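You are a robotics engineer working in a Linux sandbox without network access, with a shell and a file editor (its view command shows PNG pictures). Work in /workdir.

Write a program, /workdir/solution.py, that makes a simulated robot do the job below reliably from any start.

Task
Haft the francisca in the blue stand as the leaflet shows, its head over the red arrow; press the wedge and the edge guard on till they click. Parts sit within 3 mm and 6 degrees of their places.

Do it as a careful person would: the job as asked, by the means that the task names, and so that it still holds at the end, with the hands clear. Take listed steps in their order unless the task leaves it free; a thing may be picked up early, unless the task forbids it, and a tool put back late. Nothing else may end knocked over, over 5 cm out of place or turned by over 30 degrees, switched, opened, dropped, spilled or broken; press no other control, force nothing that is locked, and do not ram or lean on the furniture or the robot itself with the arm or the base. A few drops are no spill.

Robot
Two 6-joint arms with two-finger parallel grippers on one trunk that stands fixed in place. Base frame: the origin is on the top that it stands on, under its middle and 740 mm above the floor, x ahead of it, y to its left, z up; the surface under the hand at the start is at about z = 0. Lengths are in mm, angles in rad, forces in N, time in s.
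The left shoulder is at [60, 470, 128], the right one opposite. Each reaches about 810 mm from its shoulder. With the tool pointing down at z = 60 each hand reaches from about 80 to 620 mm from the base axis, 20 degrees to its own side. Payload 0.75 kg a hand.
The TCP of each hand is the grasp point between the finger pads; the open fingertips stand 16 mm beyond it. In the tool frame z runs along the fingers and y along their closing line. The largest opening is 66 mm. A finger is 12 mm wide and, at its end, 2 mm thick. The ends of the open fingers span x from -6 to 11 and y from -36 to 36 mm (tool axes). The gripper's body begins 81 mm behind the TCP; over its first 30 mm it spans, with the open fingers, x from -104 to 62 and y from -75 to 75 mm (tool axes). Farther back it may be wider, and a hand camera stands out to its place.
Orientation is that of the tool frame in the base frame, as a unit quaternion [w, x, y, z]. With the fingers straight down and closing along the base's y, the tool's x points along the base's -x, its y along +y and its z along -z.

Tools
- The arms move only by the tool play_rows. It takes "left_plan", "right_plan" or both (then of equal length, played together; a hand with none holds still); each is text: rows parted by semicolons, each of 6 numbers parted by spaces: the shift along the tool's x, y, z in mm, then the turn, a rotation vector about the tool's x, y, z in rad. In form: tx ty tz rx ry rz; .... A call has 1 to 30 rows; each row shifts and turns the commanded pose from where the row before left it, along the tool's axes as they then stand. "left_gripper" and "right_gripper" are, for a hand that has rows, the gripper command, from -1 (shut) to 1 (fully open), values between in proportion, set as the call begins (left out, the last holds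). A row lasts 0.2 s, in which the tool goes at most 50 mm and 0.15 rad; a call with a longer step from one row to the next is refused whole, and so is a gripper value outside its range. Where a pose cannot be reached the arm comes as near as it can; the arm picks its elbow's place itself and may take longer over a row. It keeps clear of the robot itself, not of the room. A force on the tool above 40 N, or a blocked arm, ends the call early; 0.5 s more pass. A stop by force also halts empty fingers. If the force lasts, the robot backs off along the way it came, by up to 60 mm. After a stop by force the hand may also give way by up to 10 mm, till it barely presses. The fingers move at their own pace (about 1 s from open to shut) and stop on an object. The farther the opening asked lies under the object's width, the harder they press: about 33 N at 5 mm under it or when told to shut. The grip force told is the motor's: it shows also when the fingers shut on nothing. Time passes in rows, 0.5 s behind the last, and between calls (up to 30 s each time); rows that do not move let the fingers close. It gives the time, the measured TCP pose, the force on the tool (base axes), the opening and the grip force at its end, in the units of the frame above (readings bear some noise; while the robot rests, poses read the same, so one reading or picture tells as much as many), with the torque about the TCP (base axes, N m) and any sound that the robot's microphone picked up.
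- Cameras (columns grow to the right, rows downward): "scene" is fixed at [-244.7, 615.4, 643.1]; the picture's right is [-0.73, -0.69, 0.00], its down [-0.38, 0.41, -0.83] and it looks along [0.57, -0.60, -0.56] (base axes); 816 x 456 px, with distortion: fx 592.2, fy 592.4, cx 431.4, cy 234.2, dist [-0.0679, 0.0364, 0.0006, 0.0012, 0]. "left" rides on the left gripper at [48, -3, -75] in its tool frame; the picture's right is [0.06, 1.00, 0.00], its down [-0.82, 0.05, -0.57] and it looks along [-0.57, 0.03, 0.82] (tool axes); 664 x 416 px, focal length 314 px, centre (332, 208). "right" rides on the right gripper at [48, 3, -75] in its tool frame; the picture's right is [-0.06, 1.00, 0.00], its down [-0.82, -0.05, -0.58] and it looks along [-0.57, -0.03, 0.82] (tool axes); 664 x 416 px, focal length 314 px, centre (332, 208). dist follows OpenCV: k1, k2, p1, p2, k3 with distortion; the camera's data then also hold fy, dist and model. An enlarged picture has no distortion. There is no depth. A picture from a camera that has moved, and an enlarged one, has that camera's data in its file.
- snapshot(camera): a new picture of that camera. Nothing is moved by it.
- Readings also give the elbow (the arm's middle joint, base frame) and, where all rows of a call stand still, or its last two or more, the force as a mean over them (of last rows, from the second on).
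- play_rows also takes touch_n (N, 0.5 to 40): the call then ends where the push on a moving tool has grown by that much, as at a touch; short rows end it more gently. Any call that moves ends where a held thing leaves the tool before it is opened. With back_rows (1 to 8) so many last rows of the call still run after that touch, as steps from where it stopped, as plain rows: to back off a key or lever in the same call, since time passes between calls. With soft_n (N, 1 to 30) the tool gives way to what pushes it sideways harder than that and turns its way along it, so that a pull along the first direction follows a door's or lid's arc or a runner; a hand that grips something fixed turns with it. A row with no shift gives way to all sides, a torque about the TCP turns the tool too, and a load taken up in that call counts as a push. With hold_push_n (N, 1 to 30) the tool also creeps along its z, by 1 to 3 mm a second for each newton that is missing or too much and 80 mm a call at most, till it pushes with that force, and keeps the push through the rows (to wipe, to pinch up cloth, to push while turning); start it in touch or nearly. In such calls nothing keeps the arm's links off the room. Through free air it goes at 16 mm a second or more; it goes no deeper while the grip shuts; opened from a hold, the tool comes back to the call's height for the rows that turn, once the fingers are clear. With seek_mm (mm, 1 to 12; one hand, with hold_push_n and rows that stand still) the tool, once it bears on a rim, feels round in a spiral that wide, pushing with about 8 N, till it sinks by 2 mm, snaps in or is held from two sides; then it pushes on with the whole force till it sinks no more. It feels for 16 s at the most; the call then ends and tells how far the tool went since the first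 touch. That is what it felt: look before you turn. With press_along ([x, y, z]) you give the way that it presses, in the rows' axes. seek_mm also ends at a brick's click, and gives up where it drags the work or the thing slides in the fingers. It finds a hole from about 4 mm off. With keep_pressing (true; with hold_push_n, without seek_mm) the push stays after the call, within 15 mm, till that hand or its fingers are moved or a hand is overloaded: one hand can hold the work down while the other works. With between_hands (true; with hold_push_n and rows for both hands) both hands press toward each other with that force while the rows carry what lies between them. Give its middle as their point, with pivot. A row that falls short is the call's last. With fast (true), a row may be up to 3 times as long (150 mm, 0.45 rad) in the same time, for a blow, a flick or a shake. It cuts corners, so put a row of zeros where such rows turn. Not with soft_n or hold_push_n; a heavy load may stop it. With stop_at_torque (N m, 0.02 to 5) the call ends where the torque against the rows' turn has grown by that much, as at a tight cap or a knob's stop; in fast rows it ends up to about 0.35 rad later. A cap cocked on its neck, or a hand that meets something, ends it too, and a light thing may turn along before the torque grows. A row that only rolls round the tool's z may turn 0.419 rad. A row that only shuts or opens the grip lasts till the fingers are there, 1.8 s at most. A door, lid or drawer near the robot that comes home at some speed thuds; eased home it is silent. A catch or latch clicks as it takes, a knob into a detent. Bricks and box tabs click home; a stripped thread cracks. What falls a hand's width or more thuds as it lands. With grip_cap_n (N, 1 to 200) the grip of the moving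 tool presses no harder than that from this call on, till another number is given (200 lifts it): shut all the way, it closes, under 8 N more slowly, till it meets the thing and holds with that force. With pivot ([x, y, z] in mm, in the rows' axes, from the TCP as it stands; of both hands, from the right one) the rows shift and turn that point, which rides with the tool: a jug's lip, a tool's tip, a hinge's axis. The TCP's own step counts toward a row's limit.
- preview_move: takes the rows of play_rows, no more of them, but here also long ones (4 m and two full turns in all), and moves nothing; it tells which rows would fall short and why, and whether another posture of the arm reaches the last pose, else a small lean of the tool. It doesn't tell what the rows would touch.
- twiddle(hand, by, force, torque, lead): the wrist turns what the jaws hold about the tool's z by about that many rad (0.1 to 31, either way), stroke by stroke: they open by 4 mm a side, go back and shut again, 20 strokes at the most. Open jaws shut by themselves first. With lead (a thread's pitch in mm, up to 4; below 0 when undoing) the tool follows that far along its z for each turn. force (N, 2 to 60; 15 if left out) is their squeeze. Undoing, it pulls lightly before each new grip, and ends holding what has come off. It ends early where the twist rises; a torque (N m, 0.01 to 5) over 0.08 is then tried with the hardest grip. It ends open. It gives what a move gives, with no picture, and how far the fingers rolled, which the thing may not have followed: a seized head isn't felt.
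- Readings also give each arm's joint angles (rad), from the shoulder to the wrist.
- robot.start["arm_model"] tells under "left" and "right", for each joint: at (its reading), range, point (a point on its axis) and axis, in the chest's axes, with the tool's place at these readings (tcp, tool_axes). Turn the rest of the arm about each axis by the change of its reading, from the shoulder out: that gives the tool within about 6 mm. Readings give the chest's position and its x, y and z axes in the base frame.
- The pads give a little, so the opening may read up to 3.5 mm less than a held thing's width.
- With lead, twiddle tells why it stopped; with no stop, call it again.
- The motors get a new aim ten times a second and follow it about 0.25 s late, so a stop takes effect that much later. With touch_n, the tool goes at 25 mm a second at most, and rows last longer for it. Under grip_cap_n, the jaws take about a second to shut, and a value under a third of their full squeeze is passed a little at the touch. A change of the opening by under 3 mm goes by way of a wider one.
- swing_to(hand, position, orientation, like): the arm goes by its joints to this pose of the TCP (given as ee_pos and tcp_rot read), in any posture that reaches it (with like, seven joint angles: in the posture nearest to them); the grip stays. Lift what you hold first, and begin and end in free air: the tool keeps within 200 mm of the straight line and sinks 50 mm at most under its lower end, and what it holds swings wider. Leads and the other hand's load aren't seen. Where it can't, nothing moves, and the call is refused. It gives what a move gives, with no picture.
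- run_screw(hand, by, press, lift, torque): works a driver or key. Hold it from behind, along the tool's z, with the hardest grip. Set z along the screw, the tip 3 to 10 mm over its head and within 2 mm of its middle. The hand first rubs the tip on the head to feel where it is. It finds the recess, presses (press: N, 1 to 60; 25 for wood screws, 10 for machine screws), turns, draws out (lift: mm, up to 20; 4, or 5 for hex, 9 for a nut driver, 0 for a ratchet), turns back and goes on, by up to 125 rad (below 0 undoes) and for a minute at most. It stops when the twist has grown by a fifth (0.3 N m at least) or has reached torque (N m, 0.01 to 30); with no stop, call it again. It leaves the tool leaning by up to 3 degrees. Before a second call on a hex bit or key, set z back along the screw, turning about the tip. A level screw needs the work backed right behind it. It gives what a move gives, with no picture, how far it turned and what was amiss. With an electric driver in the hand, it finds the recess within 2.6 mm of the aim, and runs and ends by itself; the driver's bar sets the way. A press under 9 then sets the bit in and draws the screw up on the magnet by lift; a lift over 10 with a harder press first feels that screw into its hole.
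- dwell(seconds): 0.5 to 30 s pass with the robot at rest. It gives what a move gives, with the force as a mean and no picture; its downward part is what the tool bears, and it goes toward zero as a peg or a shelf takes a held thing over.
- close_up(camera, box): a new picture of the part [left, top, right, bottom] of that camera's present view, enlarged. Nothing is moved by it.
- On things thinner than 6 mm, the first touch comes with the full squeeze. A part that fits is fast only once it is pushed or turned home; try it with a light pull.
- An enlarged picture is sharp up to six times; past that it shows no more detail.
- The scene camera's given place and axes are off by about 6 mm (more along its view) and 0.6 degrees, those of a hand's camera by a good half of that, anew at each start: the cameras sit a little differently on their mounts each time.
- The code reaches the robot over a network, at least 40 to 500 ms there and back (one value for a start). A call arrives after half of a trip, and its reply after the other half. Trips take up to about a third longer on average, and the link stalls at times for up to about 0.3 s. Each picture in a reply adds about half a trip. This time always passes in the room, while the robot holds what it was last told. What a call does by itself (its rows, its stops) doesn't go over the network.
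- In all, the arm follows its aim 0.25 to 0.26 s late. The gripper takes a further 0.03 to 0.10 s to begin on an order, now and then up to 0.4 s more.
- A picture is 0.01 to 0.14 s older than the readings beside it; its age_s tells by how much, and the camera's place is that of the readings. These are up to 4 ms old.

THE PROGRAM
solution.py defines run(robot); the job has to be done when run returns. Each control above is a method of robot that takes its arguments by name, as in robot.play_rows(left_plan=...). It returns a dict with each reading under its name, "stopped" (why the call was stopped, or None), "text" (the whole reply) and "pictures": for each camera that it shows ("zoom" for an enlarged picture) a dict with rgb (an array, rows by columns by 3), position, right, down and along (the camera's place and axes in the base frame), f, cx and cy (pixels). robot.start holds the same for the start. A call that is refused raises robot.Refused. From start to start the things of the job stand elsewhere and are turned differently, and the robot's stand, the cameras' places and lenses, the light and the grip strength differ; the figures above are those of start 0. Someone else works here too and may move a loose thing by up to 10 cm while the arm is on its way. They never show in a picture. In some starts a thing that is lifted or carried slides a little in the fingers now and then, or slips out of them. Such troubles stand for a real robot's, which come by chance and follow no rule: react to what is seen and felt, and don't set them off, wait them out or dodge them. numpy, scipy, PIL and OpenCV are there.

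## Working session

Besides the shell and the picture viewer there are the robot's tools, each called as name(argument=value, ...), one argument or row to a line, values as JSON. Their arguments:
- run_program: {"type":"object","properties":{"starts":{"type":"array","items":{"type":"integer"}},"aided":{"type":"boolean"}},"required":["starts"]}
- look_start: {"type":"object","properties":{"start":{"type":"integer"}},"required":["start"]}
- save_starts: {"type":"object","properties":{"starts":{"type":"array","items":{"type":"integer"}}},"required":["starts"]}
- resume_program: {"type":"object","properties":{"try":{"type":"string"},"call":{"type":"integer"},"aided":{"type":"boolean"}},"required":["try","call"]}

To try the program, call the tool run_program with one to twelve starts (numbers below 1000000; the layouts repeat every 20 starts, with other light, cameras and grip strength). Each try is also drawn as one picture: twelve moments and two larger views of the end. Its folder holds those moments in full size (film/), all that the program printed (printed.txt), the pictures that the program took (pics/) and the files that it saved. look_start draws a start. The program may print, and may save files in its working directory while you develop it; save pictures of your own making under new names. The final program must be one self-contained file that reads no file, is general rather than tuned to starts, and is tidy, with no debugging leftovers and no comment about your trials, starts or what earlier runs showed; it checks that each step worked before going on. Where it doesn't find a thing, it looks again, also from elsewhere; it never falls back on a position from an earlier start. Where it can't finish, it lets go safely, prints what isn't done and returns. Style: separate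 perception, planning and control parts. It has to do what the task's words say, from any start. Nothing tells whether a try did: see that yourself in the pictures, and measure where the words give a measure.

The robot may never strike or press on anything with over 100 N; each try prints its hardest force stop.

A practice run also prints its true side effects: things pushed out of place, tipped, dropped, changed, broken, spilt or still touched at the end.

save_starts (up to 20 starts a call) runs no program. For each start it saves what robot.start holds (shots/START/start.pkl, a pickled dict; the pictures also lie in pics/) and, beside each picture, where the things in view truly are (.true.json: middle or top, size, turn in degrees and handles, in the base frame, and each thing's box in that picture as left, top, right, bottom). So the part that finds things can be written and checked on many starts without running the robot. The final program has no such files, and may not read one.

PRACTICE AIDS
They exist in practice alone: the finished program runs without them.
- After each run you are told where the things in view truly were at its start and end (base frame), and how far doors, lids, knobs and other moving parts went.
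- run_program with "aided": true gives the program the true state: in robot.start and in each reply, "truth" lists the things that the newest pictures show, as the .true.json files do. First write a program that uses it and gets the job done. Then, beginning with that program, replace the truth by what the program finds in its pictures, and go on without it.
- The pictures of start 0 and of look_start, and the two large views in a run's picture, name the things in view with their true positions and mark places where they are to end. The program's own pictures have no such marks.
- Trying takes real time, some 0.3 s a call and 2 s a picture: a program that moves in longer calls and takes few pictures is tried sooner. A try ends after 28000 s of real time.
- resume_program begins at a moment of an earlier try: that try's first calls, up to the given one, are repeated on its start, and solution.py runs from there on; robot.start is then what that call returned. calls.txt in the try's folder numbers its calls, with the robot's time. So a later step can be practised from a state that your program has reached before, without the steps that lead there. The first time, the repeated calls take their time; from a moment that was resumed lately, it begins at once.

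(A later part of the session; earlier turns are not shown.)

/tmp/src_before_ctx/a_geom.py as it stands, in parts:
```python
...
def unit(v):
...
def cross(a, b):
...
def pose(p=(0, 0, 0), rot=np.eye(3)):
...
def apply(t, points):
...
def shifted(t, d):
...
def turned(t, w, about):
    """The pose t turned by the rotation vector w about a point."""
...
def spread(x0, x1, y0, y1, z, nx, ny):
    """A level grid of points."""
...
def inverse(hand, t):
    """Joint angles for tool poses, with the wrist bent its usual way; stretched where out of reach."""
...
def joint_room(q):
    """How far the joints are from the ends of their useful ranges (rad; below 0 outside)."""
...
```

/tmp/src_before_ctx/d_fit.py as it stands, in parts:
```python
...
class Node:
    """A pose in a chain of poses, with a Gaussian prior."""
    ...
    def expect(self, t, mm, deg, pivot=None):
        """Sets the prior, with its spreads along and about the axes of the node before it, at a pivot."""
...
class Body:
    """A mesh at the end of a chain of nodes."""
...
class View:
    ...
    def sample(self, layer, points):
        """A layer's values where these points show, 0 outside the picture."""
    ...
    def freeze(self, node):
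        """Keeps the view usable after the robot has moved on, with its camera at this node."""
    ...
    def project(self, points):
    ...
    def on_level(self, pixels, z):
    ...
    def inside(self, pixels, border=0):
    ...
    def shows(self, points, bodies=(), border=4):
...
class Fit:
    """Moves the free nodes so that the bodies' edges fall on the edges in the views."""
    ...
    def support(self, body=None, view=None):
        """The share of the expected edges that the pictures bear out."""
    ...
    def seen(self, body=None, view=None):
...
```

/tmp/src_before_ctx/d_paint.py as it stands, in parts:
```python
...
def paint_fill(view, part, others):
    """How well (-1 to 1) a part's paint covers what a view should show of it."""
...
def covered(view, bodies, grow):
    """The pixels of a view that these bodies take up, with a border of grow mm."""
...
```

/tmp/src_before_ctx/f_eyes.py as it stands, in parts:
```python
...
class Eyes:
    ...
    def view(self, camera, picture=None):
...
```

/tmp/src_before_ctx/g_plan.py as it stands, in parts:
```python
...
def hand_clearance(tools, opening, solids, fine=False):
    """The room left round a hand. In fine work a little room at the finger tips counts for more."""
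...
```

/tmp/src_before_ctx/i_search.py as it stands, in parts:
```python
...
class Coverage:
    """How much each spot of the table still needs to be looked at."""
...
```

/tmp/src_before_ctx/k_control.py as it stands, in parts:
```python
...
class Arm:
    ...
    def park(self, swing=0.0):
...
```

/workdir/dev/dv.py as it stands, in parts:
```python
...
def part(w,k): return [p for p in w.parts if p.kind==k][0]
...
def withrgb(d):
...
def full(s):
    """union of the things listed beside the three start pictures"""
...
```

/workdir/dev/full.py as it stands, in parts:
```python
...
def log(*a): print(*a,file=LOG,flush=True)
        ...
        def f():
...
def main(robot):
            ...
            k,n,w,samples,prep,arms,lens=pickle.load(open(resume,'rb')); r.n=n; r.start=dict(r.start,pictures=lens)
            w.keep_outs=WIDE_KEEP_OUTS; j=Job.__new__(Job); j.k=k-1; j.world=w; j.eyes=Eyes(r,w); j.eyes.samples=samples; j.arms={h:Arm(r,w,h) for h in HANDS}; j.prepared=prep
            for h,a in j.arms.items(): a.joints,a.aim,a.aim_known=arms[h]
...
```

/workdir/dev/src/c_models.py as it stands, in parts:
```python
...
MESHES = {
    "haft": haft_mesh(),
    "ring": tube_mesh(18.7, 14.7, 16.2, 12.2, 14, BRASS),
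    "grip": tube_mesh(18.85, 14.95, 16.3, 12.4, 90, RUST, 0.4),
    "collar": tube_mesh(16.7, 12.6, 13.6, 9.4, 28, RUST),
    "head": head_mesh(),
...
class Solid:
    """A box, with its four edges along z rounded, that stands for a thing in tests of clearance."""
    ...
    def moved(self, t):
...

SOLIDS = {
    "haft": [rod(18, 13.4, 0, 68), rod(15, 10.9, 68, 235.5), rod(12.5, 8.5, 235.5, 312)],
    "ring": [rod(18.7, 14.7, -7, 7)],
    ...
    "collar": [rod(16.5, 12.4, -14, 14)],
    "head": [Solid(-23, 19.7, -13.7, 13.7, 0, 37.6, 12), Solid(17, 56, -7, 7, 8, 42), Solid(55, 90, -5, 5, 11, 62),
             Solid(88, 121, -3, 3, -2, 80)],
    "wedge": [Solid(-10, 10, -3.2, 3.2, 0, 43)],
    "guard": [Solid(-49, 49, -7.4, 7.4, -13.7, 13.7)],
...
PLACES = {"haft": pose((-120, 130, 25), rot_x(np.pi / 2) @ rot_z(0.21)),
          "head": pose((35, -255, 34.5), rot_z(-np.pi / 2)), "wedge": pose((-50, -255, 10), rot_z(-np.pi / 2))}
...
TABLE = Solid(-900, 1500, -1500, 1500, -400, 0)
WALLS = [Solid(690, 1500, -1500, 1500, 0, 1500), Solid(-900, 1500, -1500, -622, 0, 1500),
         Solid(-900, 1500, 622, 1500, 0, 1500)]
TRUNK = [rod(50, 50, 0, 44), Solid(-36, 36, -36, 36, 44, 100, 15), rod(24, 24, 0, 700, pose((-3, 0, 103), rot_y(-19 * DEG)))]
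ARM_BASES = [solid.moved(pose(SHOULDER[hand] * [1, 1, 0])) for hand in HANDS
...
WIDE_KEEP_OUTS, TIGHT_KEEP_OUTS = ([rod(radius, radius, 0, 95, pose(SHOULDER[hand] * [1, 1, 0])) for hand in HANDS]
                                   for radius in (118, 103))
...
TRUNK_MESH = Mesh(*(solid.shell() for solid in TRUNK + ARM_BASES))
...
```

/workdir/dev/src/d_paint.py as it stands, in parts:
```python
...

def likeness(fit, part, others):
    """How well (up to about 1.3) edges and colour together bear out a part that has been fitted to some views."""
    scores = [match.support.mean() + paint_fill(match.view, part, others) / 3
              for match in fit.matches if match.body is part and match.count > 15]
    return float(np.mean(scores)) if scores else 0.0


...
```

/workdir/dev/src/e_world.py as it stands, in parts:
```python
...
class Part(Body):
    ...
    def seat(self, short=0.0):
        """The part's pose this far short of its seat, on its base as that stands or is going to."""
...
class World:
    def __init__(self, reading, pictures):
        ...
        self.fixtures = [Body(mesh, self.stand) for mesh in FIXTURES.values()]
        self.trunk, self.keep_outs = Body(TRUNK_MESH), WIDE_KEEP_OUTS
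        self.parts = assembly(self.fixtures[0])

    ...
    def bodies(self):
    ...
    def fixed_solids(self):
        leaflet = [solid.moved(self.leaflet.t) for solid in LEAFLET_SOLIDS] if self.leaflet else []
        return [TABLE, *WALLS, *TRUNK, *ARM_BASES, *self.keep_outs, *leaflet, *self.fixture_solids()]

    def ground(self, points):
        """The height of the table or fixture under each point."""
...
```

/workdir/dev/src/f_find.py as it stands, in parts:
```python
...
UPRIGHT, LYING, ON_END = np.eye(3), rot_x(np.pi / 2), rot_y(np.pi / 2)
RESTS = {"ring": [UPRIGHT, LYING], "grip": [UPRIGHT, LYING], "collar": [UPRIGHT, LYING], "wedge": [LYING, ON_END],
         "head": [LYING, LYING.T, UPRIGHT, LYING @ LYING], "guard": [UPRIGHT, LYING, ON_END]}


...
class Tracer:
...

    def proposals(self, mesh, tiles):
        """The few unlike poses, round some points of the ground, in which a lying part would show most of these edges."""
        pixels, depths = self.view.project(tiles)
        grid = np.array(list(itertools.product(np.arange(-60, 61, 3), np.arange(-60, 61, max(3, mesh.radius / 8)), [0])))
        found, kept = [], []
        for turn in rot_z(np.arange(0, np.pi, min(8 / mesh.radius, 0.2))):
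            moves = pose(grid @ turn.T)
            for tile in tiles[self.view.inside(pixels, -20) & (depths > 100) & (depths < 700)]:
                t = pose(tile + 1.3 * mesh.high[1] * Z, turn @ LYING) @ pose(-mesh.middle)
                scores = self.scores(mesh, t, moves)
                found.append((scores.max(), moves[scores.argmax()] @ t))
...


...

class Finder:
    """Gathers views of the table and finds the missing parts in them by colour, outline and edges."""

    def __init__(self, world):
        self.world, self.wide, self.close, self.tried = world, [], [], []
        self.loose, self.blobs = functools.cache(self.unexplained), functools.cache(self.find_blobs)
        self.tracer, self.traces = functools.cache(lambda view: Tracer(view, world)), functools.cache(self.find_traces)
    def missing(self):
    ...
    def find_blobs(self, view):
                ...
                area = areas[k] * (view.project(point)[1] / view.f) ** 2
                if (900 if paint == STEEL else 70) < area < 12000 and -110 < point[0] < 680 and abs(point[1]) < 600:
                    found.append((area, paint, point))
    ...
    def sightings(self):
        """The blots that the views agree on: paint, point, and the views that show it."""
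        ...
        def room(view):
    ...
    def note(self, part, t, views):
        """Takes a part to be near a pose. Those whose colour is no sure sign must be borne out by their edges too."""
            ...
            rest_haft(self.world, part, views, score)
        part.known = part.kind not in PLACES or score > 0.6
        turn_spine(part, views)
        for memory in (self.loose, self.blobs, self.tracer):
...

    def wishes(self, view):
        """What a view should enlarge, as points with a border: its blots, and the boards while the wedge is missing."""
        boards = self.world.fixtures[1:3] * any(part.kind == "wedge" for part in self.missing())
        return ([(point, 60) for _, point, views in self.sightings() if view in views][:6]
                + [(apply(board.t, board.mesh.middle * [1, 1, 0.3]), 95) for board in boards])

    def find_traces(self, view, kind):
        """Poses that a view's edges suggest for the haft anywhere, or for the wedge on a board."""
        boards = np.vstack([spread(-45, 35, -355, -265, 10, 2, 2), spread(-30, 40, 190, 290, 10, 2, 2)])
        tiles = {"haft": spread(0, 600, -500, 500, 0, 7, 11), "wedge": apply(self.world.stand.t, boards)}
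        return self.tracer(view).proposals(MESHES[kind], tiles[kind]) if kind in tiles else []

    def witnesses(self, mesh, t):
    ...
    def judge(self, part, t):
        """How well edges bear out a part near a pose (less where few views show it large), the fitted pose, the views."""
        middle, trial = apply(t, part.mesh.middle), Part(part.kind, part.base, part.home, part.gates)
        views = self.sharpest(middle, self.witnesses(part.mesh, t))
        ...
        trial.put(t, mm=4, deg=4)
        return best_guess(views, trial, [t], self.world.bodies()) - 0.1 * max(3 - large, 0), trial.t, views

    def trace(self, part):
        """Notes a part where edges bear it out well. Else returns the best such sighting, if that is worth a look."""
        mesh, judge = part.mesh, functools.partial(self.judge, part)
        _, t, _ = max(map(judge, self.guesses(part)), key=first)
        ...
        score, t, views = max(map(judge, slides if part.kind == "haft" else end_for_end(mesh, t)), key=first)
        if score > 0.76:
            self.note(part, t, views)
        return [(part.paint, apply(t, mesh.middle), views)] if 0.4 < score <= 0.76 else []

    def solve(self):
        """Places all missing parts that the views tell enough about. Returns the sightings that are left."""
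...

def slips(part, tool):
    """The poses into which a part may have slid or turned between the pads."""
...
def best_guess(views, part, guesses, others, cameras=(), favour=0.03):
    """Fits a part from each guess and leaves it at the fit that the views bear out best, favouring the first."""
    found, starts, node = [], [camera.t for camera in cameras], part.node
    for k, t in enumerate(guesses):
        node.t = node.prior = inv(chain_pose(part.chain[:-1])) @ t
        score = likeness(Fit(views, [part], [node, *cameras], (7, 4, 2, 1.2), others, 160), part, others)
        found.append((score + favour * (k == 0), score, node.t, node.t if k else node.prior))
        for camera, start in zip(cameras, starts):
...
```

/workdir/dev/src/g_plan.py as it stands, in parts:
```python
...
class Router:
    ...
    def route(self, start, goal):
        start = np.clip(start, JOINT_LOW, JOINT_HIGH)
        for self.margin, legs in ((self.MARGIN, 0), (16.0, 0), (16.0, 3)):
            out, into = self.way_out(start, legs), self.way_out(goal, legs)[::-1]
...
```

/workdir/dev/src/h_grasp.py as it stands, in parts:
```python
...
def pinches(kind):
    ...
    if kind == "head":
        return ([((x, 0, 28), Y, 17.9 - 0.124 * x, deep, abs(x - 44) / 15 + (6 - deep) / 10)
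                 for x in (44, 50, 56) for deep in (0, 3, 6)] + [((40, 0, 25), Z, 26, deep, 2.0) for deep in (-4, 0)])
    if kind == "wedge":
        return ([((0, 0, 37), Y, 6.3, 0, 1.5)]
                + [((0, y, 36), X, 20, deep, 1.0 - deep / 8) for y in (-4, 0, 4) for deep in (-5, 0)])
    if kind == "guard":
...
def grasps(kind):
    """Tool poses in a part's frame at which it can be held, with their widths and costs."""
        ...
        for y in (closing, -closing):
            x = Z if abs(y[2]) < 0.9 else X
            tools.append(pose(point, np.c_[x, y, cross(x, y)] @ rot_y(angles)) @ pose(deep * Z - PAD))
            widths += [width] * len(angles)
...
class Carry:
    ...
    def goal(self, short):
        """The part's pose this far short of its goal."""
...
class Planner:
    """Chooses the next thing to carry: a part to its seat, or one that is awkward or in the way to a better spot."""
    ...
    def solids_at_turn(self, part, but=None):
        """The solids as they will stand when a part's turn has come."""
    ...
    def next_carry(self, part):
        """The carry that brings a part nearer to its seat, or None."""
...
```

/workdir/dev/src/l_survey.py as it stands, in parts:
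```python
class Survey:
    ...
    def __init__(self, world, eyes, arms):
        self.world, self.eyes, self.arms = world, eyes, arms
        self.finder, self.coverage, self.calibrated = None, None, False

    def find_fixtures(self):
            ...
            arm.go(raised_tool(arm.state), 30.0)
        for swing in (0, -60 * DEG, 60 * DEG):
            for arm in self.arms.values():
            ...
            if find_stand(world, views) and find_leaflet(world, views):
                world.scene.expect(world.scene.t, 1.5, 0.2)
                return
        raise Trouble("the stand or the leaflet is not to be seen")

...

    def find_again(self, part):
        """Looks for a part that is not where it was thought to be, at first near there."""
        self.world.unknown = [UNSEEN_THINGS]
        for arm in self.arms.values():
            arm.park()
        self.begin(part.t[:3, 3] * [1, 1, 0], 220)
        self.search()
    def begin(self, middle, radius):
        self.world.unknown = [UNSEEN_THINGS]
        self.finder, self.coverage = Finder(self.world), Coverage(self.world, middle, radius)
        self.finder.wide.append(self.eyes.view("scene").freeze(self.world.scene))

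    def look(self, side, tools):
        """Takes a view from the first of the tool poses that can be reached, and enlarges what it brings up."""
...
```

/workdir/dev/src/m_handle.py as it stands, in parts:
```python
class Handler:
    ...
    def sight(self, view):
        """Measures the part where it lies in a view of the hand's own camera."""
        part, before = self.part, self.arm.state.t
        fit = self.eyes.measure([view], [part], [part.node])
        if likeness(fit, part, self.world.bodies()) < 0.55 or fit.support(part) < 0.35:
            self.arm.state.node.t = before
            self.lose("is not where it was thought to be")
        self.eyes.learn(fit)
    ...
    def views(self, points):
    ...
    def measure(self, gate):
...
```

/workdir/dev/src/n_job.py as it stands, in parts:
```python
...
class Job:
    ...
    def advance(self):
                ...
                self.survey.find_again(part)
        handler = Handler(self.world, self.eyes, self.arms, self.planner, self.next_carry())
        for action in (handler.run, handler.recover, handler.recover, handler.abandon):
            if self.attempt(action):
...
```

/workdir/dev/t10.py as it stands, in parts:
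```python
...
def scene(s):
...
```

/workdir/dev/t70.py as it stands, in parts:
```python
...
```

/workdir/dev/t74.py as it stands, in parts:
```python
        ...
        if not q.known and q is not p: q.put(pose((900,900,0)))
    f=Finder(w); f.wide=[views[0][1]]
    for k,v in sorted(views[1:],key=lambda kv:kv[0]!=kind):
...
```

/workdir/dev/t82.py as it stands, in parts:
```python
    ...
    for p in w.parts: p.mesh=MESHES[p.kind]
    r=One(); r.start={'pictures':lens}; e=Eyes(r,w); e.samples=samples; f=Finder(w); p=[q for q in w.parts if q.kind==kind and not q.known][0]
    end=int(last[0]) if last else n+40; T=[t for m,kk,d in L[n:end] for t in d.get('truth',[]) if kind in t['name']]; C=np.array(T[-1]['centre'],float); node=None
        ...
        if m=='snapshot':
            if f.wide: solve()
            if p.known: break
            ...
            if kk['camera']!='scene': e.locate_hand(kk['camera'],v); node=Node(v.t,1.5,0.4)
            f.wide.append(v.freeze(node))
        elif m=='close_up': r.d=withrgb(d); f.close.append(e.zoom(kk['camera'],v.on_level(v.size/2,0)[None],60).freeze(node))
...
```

View /workdir/pics/a.png

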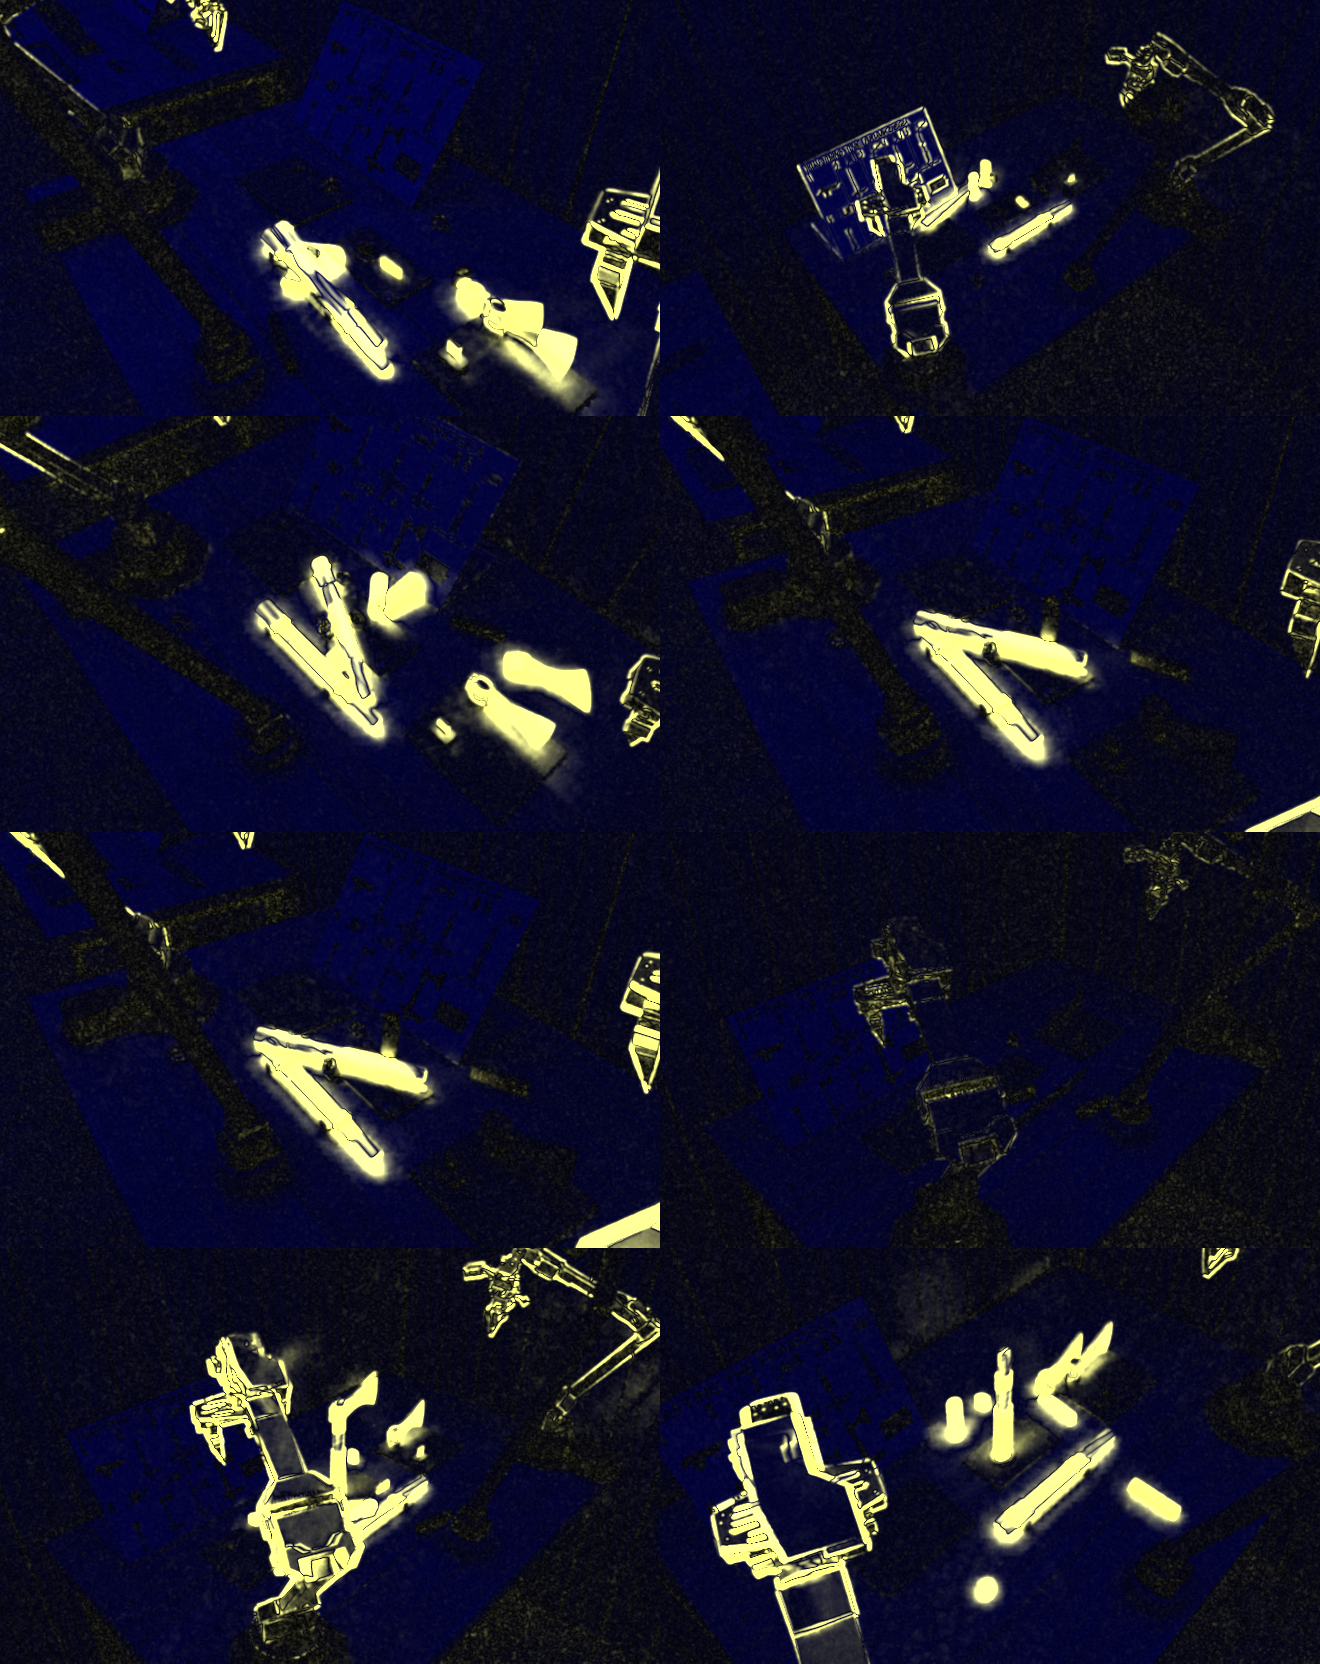

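```bash
cd /workdir/dev; cat > t85.py <<'EOF'
from dv import *
for run,st in (('041_start92',11),('041_start98',12)):
    k,n,w,*_=pickle.load(open(f'/workdir/runs/{run}/state{st}.pkl','rb')); p=part(w,'head'); p.known=True; pl=Planner(w); S=pl.solids_at_turn(p)
    tools,widths,costs=grasps('head'); zc=np.abs(tools[:,2,1])>0.9; print(len(tools),zc.sum())
    for side in HANDS:
        for i in np.nonzero(zc)[0]:
            t=p.t@tools[i]
            if t[2,2]>-0.1: continue
            g=p.seat()@tools[i]
            print(side,tools[i][:3,2].round(2),tools[i][:3,1].round(0),'pick',joint_room(inverse(side,t)).round(2),hand_clearance(t[None],widths[i:i+1]+10,S,True).round(1),'seat',joint_room(inverse(side,g)).round(2),hand_clearance(g[None],widths[i:i+1]+10,S,True).round(1)) if joint_room(inverse(side,t))>0 else 0
EOF
python t85.py | head -40; sed -n 1,60p src/d_paint.py | grep -n "def \|^[A-Z]"; sed -n 28,105p src/d_fit.py
```

```text
335 0
335 0
9:SHADES = [(WOOD, (-0.02, 0.04), (0.08, -0.14), 0.03, (-1.0, 1.0)),
24:def colours(rgb):
29:def paint_chances(rgb, table):
43:def evidence_weights(paint):
52:def paint_fill(view, part, others):


class Body:
    """A mesh at the end of a chain of nodes."""

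    def __init__(self, mesh, *chain):
        self.mesh, self.chain = mesh, list(chain)

    @property
    def t(self):
        return chain_pose(self.chain)


class View:
    """A picture without distortion, its camera's chain of nodes, and what blocks the sight."""

    def __init__(self, picture, chain, blockers=()):
        rgb = picture["rgb"]
        self.f, self.centre = float(picture["f"]), np.array([picture["cx"], picture["cy"]], float) - 0.5
        if "dist" in picture:
            k = np.array([[self.f, 0, self.centre[0]], [0, picture["fy"], self.centre[1]], [0, 0, 1]])
            new = k.copy()
            new[1, 1] = self.f
            rgb = cv2.undistort(rgb, k, np.array(picture["dist"], float), None, new)
        self.rgb, self.size = rgb, np.array(rgb.shape[1::-1])
        self.smooth = cv2.GaussianBlur(rgb.astype(np.float32), (0, 0), 0.8)
        self.chain, self.blockers, self.table = list(chain), list(blockers), None

    @property
    def t(self):
        return chain_pose(self.chain)

    def paints(self):
        return paint_chances(self.smooth, self.table).astype(np.float16)

    def sample(self, layer, points):
        """A layer's values where these points show, 0 outside the picture."""
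        pixels, depth = self.project(points)
        at = np.rint(np.clip(pixels, 0, self.size - 1)).astype(int)
        return layer[..., at[..., 1], at[..., 0]] * (self.inside(pixels) & (depth > 20))

    def freeze(self, node):
        """Keeps the view usable after the robot has moved on, with its camera at this node."""
        self.chain, self.blockers = [node], [Body(body.mesh, Node(body.t)) for body in self.blockers]
        return self

    def pixels(self, local):
        return local[..., :2] / np.maximum(local[..., 2:], 1.0) * self.f + self.centre

    def project(self, points):
        local = apply(inv(self.t), points)
        return self.pixels(local), local[..., 2]

    def rays(self, pixels):
        local = (np.asarray(pixels, float) - self.centre) / self.f
        return np.concatenate([local, np.ones_like(local[..., :1])], -1) @ self.t[:3, :3].T

    def on_level(self, pixels, z):
        d, origin = self.rays(pixels), self.t[:3, 3]
        return origin + d * ((z - origin[2]) / np.minimum(d[..., 2], -1e-3))[..., None]

    def inside(self, pixels, border=0):
        return ((pixels >= border) & (pixels <= self.size - 1 - border)).all(-1)

    def may_show(self, body):
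        pixel, depth = self.project(apply(body.t, body.mesh.middle))
        if depth < body.mesh.radius * 1.2:
            return depth > -body.mesh.radius
        return bool(self.inside(pixel, -1.5 * self.f * body.mesh.radius / (depth - body.mesh.radius)))

    def facing(self, body):
        """A body's points in the camera's axes, and which of its triangles face the camera."""
        rel = inv(self.t) @ body.t
        return apply(rel, body.mesh.v), body.mesh.normal @ inv(rel)[:3, 3] > body.mesh.offset

    def triangles(self, bodies):
        found = [np.zeros((0, 3, 3))]
```

```bash
cd /workdir/dev; python - <<'EOF'
from dv import *
for x in (36,40,44,48):
  for z in (24,26,28):
    for w in (26,):
        t=pose((x,0,z),np.c_[X,Z,cross(X,Z)])@pose(-4*Z-PAD)
        print(x,z,[hand_clearance(t,o,SOLIDS['head']).round(1) for o in (33,40,46,52)])
EOF
```

```text
36 24 [np.float64(-1.5), np.float64(2.0), np.float64(5.0), np.float64(8.0)]
36 26 [np.float64(-1.5), np.float64(2.0), np.float64(5.0), np.float64(8.0)]
36 28 [np.float64(-3.2), np.float64(0.0), np.float64(3.0), np.float64(6.0)]
40 24 [np.float64(-1.5), np.float64(2.0), np.float64(5.0), np.float64(8.0)]
40 26 [np.float64(-1.5), np.float64(2.0), np.float64(5.0), np.float64(8.0)]
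40 28 [np.float64(-3.2), np.float64(0.0), np.float64(3.0), np.float64(6.0)]
44 24 [np.float64(-1.5), np.float64(2.0), np.float64(4.0), np.float64(4.0)]
44 26 [np.float64(-1.5), np.float64(2.0), np.float64(4.0), np.float64(4.0)]
44 28 [np.float64(-3.2), np.float64(0.0), np.float64(3.0), np.float64(4.0)]
48 24 [np.float64(-1.5), np.float64(0.0), np.float64(0.0), np.float64(0.0)]
48 26 [np.float64(-1.5), np.float64(0.0), np.float64(0.0), np.float64(0.0)]
48 28 [np.float64(-3.2), np.float64(0.0), np.float64(0.0), np.float64(0.0)]
```

```bash
cd /workdir/dev; python - <<'EOF'
from sub import sub
sub('c_models.py',
('''WALLS = [Solid(690, 1500, -1500, 1500, 0, 1500), Solid(-900, 1500, -1500, -622, 0, 1500),
         Solid(-900, 1500, 622, 1500, 0, 1500)]
''','''WALLS = [Solid(368, 1500, -1500, 1500, 0, 1500), Solid(-1200, 1500, -1500, -648, 0, 1500),
         Solid(-1200, 1500, 645, 1500, 0, 1500)]
'''),
('''    "head": [Solid(-23, 19.7, -13.7, 13.7, 0, 37.6, 12), Solid(17, 56, -7, 7, 8, 42), Solid(55, 90, -5, 5, 11, 62),
             Solid(88, 121, -3, 3, -2, 80)],
''','''    "head": [Solid(-23, 19.7, -13.7, 13.7, 0, 37.6, 12), Solid(-20, 21, -7, 7, -14.3, 14.3, place=NECK),
             Solid(55, 90, -5, 5, 11, 62), Solid(88, 121, -3, 3, -2, 80)],
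'''),
('''SOLIDS = {
''','''NECK = pose((37, 0, 24.3), rot_y(-15 * DEG))
SOLIDS = {
'''))
sub('e_world.py',
('''        self.trunk, self.keep_outs = Body(TRUNK_MESH), WIDE_KEEP_OUTS
''','''        self.trunk, self.keep_outs, self.walls = Body(TRUNK_MESH), WIDE_KEEP_OUTS, []
'''),
('''[TABLE, *WALLS, *TRUNK''','''[TABLE, *self.walls, *TRUNK'''))
sub('h_grasp.py',
('''        return ([((x, 0, 28), Y, 17.9 - 0.124 * x, deep, abs(x - 44) / 15 + (6 - deep) / 10)
                 for x in (44, 50, 56) for deep in (0, 3, 6)] + [((40, 0, 25), Z, 26, deep, 2.0) for deep in (-4, 0)])
''','''        return ([((x, 0, 28), Y, 17.9 - 0.124 * x, deep, abs(x - 44) / 15 + (6 - deep) / 10)
                 for x in (44, 50, 56) for deep in (0, 3, 6)]
                + [(NECK[:3, 3], NECK[:3, 2], 26, deep, 2.5 - deep / 3) for deep in (-4, -2, 0)])
'''),
('''        return ([((0, 0, 37), Y, 6.3, 0, 1.5)]
''','''        return ([((x, 0, 37), Y, 6.3, deep, 1.5 + abs(x) / 4) for x, deep in ((0, 0), (5, -3), (-5, -3))]
'''),
('''            x = Z if abs(y[2]) < 0.9 else X
''','''            x = Z if abs(y[2]) < 0.9 else unit(X - y[0] * y)
'''))
sub('g_plan.py',
('''        start = np.clip(start, JOINT_LOW, JOINT_HIGH)
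        for self.margin''','''        if self.room(goal[None])[0] < -5:
            return None
        start = np.clip(start, JOINT_LOW, JOINT_HIGH)
        for self.margin'''))
sub('d_paint.py',
('''def likeness(fit, part, others):
    """How well (up to about 1.3) edges and colour together bear out a part that has been fitted to some views."""
    scores = [match.support.mean() + paint_fill(match.view, part, others) / 3
              for match in fit.matches if match.body is part and match.count > 15]
    return float(np.mean(scores)) if scores else 0.0
''','''def likenesses(fit, part, others):
    """How well (up to about 1.3) edges and colour together bear out a fitted part, in each view that shows it."""
    return [match.support.mean() + paint_fill(match.view, part, others) / 3
            for match in fit.matches if match.body is part and match.count > 15]


def likeness(fit, part, others):
    return float(np.mean(likenesses(fit, part, others) or [0.0]))
'''))
sub('f_find.py',
('''    """Fits a part from each guess and leaves it at the fit that the views bear out best, favouring the first."""
    found, starts, node = [], [camera.t for camera in cameras], part.node
''','''    """Fits a part from each guess and leaves it at the fit that the views bear out best, favouring the first.

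    A guess gains nothing by lying outside a view that shows the first one.
    """
    found, starts, node, count = [], [camera.t for camera in cameras], part.node, 0
'''),
('''        score = likeness(Fit(views, [part], [node, *cameras], (7, 4, 2, 1.2), others, 160), part, others)
''','''        scores = likenesses(Fit(views, [part], [node, *cameras], (7, 4, 2, 1.2), others, 160), part, others)
        count = count if k else len(scores)
        score = float(np.mean(scores + [0.4] * (count - len(scores)) or [0.0]))
'''),
('''def slips(part, tool):''','''def nudges(part):
    """The poses that a part may have if it lies a little off on the table."""
    middle = apply(part.t, part.mesh.middle)
    return [shifted(turned(part.t, turn / part.mesh.radius * Z, middle), [x, y, 0])
            for turn in (0, 5, -5) for x in (0, 5, -5) for y in (0, 5, -5)]


def slips(part, tool):'''),
('''RESTS = {"ring": [UPRIGHT, LYING], "grip": [UPRIGHT, LYING], "collar": [UPRIGHT, LYING], "wedge": [LYING, ON_END],
         "head": [LYING, LYING.T, UPRIGHT, LYING @ LYING], "guard": [UPRIGHT, LYING, ON_END]}
''','''RESTS = {"haft": [LYING], "ring": [UPRIGHT, LYING], "grip": [UPRIGHT, LYING], "collar": [UPRIGHT, LYING],
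         "head": [LYING, LYING.T, UPRIGHT, LYING @ LYING], "wedge": [LYING, ON_END], "guard": [UPRIGHT, LYING, ON_END]}
'''),
('''    def proposals(self, mesh, tiles):
        """The few unlike poses, round some points of the ground, in which a lying part would show most of these edges."""
        pixels, depths = self.view.project(tiles)
        grid = np.array(list(itertools.product(np.arange(-60, 61, 3), np.arange(-60, 61, max(3, mesh.radius / 8)), [0])))
        found, kept = [], []
        for turn in rot_z(np.arange(0, np.pi, min(8 / mesh.radius, 0.2))):
            moves = pose(grid @ turn.T)
            for tile in tiles[self.view.inside(pixels, -20) & (depths > 100) & (depths < 700)]:
                t = pose(tile + 1.3 * mesh.high[1] * Z, turn @ LYING) @ pose(-mesh.middle)
''','''    def proposals(self, kind, tiles, reach):
        """The few unlike poses, round some points of the ground, in which a lying part would show most of these edges."""
        mesh, (pixels, depths), found, kept = MESHES[kind], self.view.project(tiles), [], []
        grid = np.array(list(itertools.product(*(np.arange(-reach, reach + 1, d) for d in (3, max(3, mesh.radius / 8))), [0])))
        for turn, rest in itertools.product(rot_z(np.arange(0, np.pi, min(8 / mesh.radius, 0.2))), RESTS[kind]):
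            moves = pose(grid @ turn.T)
            for tile in tiles[self.view.inside(pixels, -20) & (depths > 100) & (depths < 700)]:
                t = pose(tile + 1.2 * abs(rest[2] @ mesh.high) * Z, turn @ rest) @ pose(-mesh.middle)
'''),
('''class Finder:
    """Gathers views of the table and finds the missing parts in them by colour, outline and edges."""

    def __init__(self, world):
        self.world, self.wide, self.close, self.tried = world, [], [], []
''','''class Change:
    """What is new in the scene camera's view since an earlier one that had a part in its own place."""

    def __init__(self, world, part, view, earlier):
        ratios = np.log((view.smooth + 12) / (earlier.smooth + 12))
        size = np.abs(ratios - np.median(ratios, (0, 1))).max(2)
        before = Body(part.mesh, Node(world.stand.t @ PLACES[part.kind]))
        clear = ~covered(view, [before, *view.blockers, *earlier.blockers], 12)
        self.world, self.view, self.layer = world, view, np.where(size > 0.06, 1, -1) * clear
        _, _, stats, pixels = cv2.connectedComponentsWithStats(np.uint8((size > 0.1) & clear))
        points = view.on_level(pixels, world.ground(view.on_level(pixels, 10)) + 5)
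        areas = stats[:, 4] * (view.project(points)[1] / view.f) ** 2
        able = (areas > 4 * part.mesh.radius) & (areas < 200 * part.mesh.radius) & on_table(points)
        self.points = points[able][np.argsort(-areas[able])[:3]]

    def agreement(self, mesh, t):
        """From -1 where nothing is new at a mesh's pose to 1 where all is; 0 where that cannot be seen."""
        points = apply(t, mesh.specks)
        return (self.view.sample(self.layer, points) * self.view.shows(points + 3 * Z, self.world.bodies())).mean()


def on_table(points):
    return (points[..., 0] > -110) & (points[..., 0] < 680) & (np.abs(points[..., 1]) < 600)


class Finder:
    """Gathers views of the table and finds the missing parts in them by colour, outline, edges and change."""

    def __init__(self, world, scene, earlier):
        """Begins with a view of the scene camera, and has its earlier ones for some kinds of parts."""
        self.world, self.wide, self.close, self.tried = world, [scene], [], []
        self.changes = {part.kind: Change(world, part, scene, earlier[part.kind])
                        for part in self.missing() if part.kind in earlier}
'''),
('''area < 12000 and -110 < point[0] < 680 and abs(point[1]) < 600:''','''area < 12000 and on_table(point):'''),
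('''    def wishes(self, view):
        """What a view should enlarge, as points with a border: its blots, and the boards while the wedge is missing."""
        boards = self.world.fixtures[1:3] * any(part.kind == "wedge" for part in self.missing())
        return ([(point, 60) for _, point, views in self.sightings() if view in views][:6]
                + [(apply(board.t, board.mesh.middle * [1, 1, 0.3]), 95) for board in boards])

    def find_traces(self, view, kind):
        """Poses that a view's edges suggest for the haft anywhere, or for the wedge on a board."""
        boards = np.vstack([spread(-45, 35, -355, -265, 10, 2, 2), spread(-30, 40, 190, 290, 10, 2, 2)])
        tiles = {"haft": spread(0, 600, -500, 500, 0, 7, 11), "wedge": apply(self.world.stand.t, boards)}
        return self.tracer(view).proposals(MESHES[kind], tiles[kind]) if kind in tiles else []
''','''    def news(self, kind):
        """The points at which the scene has changed while a part of this kind went missing."""
        return self.changes[kind].points if kind in self.changes else np.zeros((0, 3))

    def wishes(self, view):
        """What a view should enlarge, as points with a border: its blots, and where the wedge may be if that is missing."""
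        found = [(point, 60) for _, point, views in self.sightings() if view in views][:6]
        if any(part.kind == "wedge" for part in self.missing()):
            found += [(point, 60) for point in self.news("wedge")] + [(apply(self.world.stand.t, [-5, -310, 10]), 95)]
        return found

    def find_traces(self, view, kind):
        """Poses that a view's edges suggest for the haft anywhere, or for the wedge at a change or on its board."""
        propose = functools.partial(self.tracer(view).proposals, kind)
        if kind == "wedge":
            board = apply(self.world.stand.t, spread(-45, 35, -355, -265, 10, 2, 2))
            return propose(self.news(kind) - 5 * Z, 18) + propose(board, 60)
        return propose(self.news(kind) - 5 * Z, 90) + propose(spread(0, 600, -500, 500, 0, 7, 11), 60) if kind == "haft" else []
'''),
('''        """How well edges bear out a part near a pose (less where few views show it large), the fitted pose, the views."""
''','''        """How well a part near a pose is borne out (less where few views show it large), the fitted pose, the views."""
'''),
('''        return best_guess(views, trial, [t], self.world.bodies()) - 0.1 * max(3 - large, 0), trial.t, views
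''','''        score = best_guess(views, trial, [t], self.world.bodies()) - 0.1 * max(3 - large, 0)
        if part.kind in self.changes:
            score += 0.2 * self.changes[part.kind].agreement(part.mesh, trial.t)
        return score, trial.t, views
'''),
('''        """Notes a part where edges bear it out well. Else returns the best such sighting, if that is worth a look."""
''','''        """Notes a part where it is borne out well. Else returns the sightings of it that are worth a look."""
'''),
('''        if score > 0.76:
            self.note(part, t, views)
        return [(part.paint, apply(t, mesh.middle), views)] if 0.4 < score <= 0.76 else []
''','''        if score > np.interp(len(self.wide), (4, 10), (0.8, 0.68)) and self.note(part, t, views):
            return []
        return ([(part.paint, point, self.wide[-1:]) for point in self.news(part.kind)]
                + [(part.paint, apply(t, mesh.middle), views)] * (score > 0.4))
'''),
('''        part.known = part.kind not in PLACES or score > 0.6
''','''        part.known = part.kind not in PLACES or score > 0.55
'''))
sub('l_survey.py',
('''        self.finder, self.coverage, self.calibrated = None, None, False
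''','''        self.finder, self.coverage, self.calibrated, self.earlier = None, None, False, {}
'''),
('''(0, -60 * DEG, 60 * DEG)''','''(0, 60 * DEG, 30 * DEG)'''),
('''                world.scene.expect(world.scene.t, 1.5, 0.2)
''','''                world.scene.expect(world.scene.t, 1.5, 0.2)
                world.walls = [wall.moved(world.stand.t) for wall in WALLS]
'''),
('''    def find_again(self, part):
        """Looks for a part that is not where it was thought to be, at first near there."""
        self.world.unknown = [UNSEEN_THINGS]
        for arm in self.arms.values():
            arm.park()
        self.begin''','''    def overview(self):
        """A view of the scene camera with both arms out of the way."""
        for arm in self.arms.values():
            arm.park()
        return self.eyes.view("scene").freeze(self.world.scene)

    def remember(self, part):
        """Keeps a view from before a wooden part is first moved, since it would hardly show on wood if it fell."""
        if part.kind in ("haft", "wedge") and part.kind not in self.earlier:
            self.earlier[part.kind] = self.overview()

    def find_again(self, part):
        """Looks for a part that is not where it was thought to be, at first near there."""
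        self.begin'''),
('''        self.finder, self.coverage = Finder(self.world), Coverage(self.world, middle, radius)
        self.finder.wide.append(self.eyes.view("scene").freeze(self.world.scene))
''','''        self.finder, self.coverage = Finder(self.world, self.overview(), self.earlier), Coverage(self.world, middle, radius)
'''))
sub('n_job.py',
('''        handler = Handler(self.world, self.eyes, self.arms, self.planner, self.next_carry())
''','''        carry = self.next_carry()
        self.survey.remember(carry.part)
        handler = Handler(self.world, self.eyes, self.arms, self.planner, carry)
'''))
sub('m_handle.py',
('''        part, before = self.part, self.arm.state.t
        fit = self.eyes.measure([view], [part], [part.node])
        if likeness(fit, part, self.world.bodies()) < 0.55 or fit.support(part) < 0.35:
            self.arm.state.node.t = before
''','''        part, before, guesses = self.part, self.arm.state.t, nudges(self.part)
        fit = self.eyes.measure([view], [part], [part.node])
        if likeness(fit, part, self.world.bodies()) < 0.75 and part.failed_picks:
            best_guess([view], part, guesses, self.world.bodies())
            fit = self.eyes.measure([view], [part], [part.node])
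        if likeness(fit, part, self.world.bodies()) < 0.55 or fit.support(part) < 0.35:
            self.arm.state.node.t = before
'''))
sub('/workdir/dev/full.py',("w.keep_outs=WIDE_KEEP_OUTS;","w.keep_outs=WIDE_KEEP_OUTS; w.walls=[x.moved(w.stand.t) for x in WALLS];"))
sub('/workdir/dev/t74.py',("f=Finder(w); f.wide=[views[0][1]]","before.chain=views[0][1].chain; f=Finder(w,views[0][1],{'haft':before,'wedge':before}); print('news',f.news(kind).round().tolist(),C)"))
sub('/workdir/dev/t82.py',("f=Finder(w); p=","f=None; w.walls=[x.moved(w.stand.t) for x in WALLS]; p="),
("            if f.wide: solve()","            if f: solve()"),
("            f.wide.append(v.freeze(node))","""            if f: f.wide.append(v.freeze(node))
            else:
                v.freeze(node); r.d=withrgb([d for m,kk,d in L[:14] if m=='snapshot' and kk['camera']=='scene'][1]); b=e.view('scene').freeze(node); f=Finder(w,v,{kind:b} if kind!='head' else {}); print('news',f.news(kind).round().tolist(),C)"""))
EOF
sed -n '/def shows/,/^$/p' src/d_fit.py; sed -n '/def measure/,/^$/p' src/f_eyes.py; python t85.py | awk '$NF!~/-/' | head -20
```

```text
    def shows(self, points, bodies=(), border=4):
        local = apply(inv(self.t), points)
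        seen = (local[:, 2] > 20) & self.inside(self.pixels(local), border)
        seen[seen] = ~hidden(local[seen], self.triangles([*bodies, *self.blockers]))
        return seen

    def measure(self, views, bodies, nodes):
        """Fits the bodies, the fixtures and the first view's fingers, with these nodes and the cameras free to move."""
        cameras = list(dict.fromkeys(view.chain[0] for view in views))
        tips = [tip for arm in self.world.arms.values() if arm.node is cameras[0] and views[1:] for tip in arm.tips]
        return Fit(views, bodies + self.world.fixtures + tips, cameras + nodes, (5, 3, 1.5, 1), self.world.known_parts())
Traceback (most recent call last):
  File "/workdir/dev/t85.py", line 3, in <module>
    k,n,w,*_=pickle.load(open(f'/workdir/runs/{run}/state{st}.pkl','rb')); p=part(w,'head'); p.known=True; pl=Planner(w); S=pl.solids_at_turn(p)
                                                                                                                            ~~~~~~~~~~~~~~~~~^^^
  File "/workdir/dev/src/h_grasp.py", line 200, in solids_at_turn
    return (self.world.fixed_solids() + [s for p in earlier for s in p.solids(p.t if p.fitted else p.seat())]
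            ~~~~~~~~~~~~~~~~~~~~~~~^^
  File "/workdir/dev/src/e_world.py", line 228, in fixed_solids
    return [TABLE, *self.walls, *TRUNK, *ARM_BASES, *self.keep_outs, *leaflet, *self.fixture_solids()]
                    ^^^^^^^^^^
AttributeError: 'World' object has no attribute 'walls'
```

```bash
cd /workdir/dev; (timeout 550 python t82.py 041_start95:2:haft:76 041_start95:3:haft:105 041_start95:6:haft:312 040_start91:3:haft:93 > a.txt 2>&1 & N=b timeout 550 python t74.py 71:haft 74:haft 75:haft 79:haft 71:wedge 74:wedge > b.txt 2>&1; wait); cat a.txt b.txt | cut -c1-140
```

```text
news [[259.0, 63.0, 21.0]] [227. 114.  27.]
Traceback (most recent call last):
  File "/workdir/dev/t82.py", line 22, in <module>
    if f: solve()
          ~~~~~^^
  File "/workdir/dev/t82.py", line 19, in solve
    S=[]; I=[]; t0=time.time(); f.solve(); print(a,len(f.wide),len(f.close),'%.0fs'%(time.time()-t0),sorted(S,reverse=True)[:4],I,flush=True
                                ~~~~~~~^^
  File "/workdir/dev/src/f_find.py", line 386, in solve
    return left + [sighting for part in self.missing() if part.kind in PLACES for sighting in self.trace(part)]
                                                                                              ~~~~~~~~~~^^^^^^
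  File "/workdir/dev/src/f_find.py", line 373, in trace
    + [(part.paint, apply(t, mesh.middle), views)] * (score > 0.4))
      ~~~~~~~~~~~~~~~~~~~~~~~~~~~~~~~~~~~~~~~~~~~~~^~~~~~~~~~~~~~~
TypeError: can't multiply sequence by non-int of type 'numpy.bool'
news [[379.0, -209.0, 15.0], [265.0, 107.0, 5.0], [174.0, -105.0, 5.0]] [192.  30.  33.]
Traceback (most recent call last):
  File "/workdir/dev/t74.py", line 13, in <module>
    f.wide.append(v); S=[]; I=[]; t0=time.time(); left=f.solve()
                                                       ~~~~~~~^^
  File "/workdir/dev/src/f_find.py", line 386, in solve
    return left + [sighting for part in self.missing() if part.kind in PLACES for sighting in self.trace(part)]
                                                                                              ~~~~~~~~~~^^^^^^
  File "/workdir/dev/src/f_find.py", line 373, in trace
    + [(part.paint, apply(t, mesh.middle), views)] * (score > 0.4))
      ~~~~~~~~~~~~~~~~~~~~~~~~~~~~~~~~~~~~~~~~~~~~~^~~~~~~~~~~~~~~
TypeError: can't multiply sequence by non-int of type 'numpy.bool'
```

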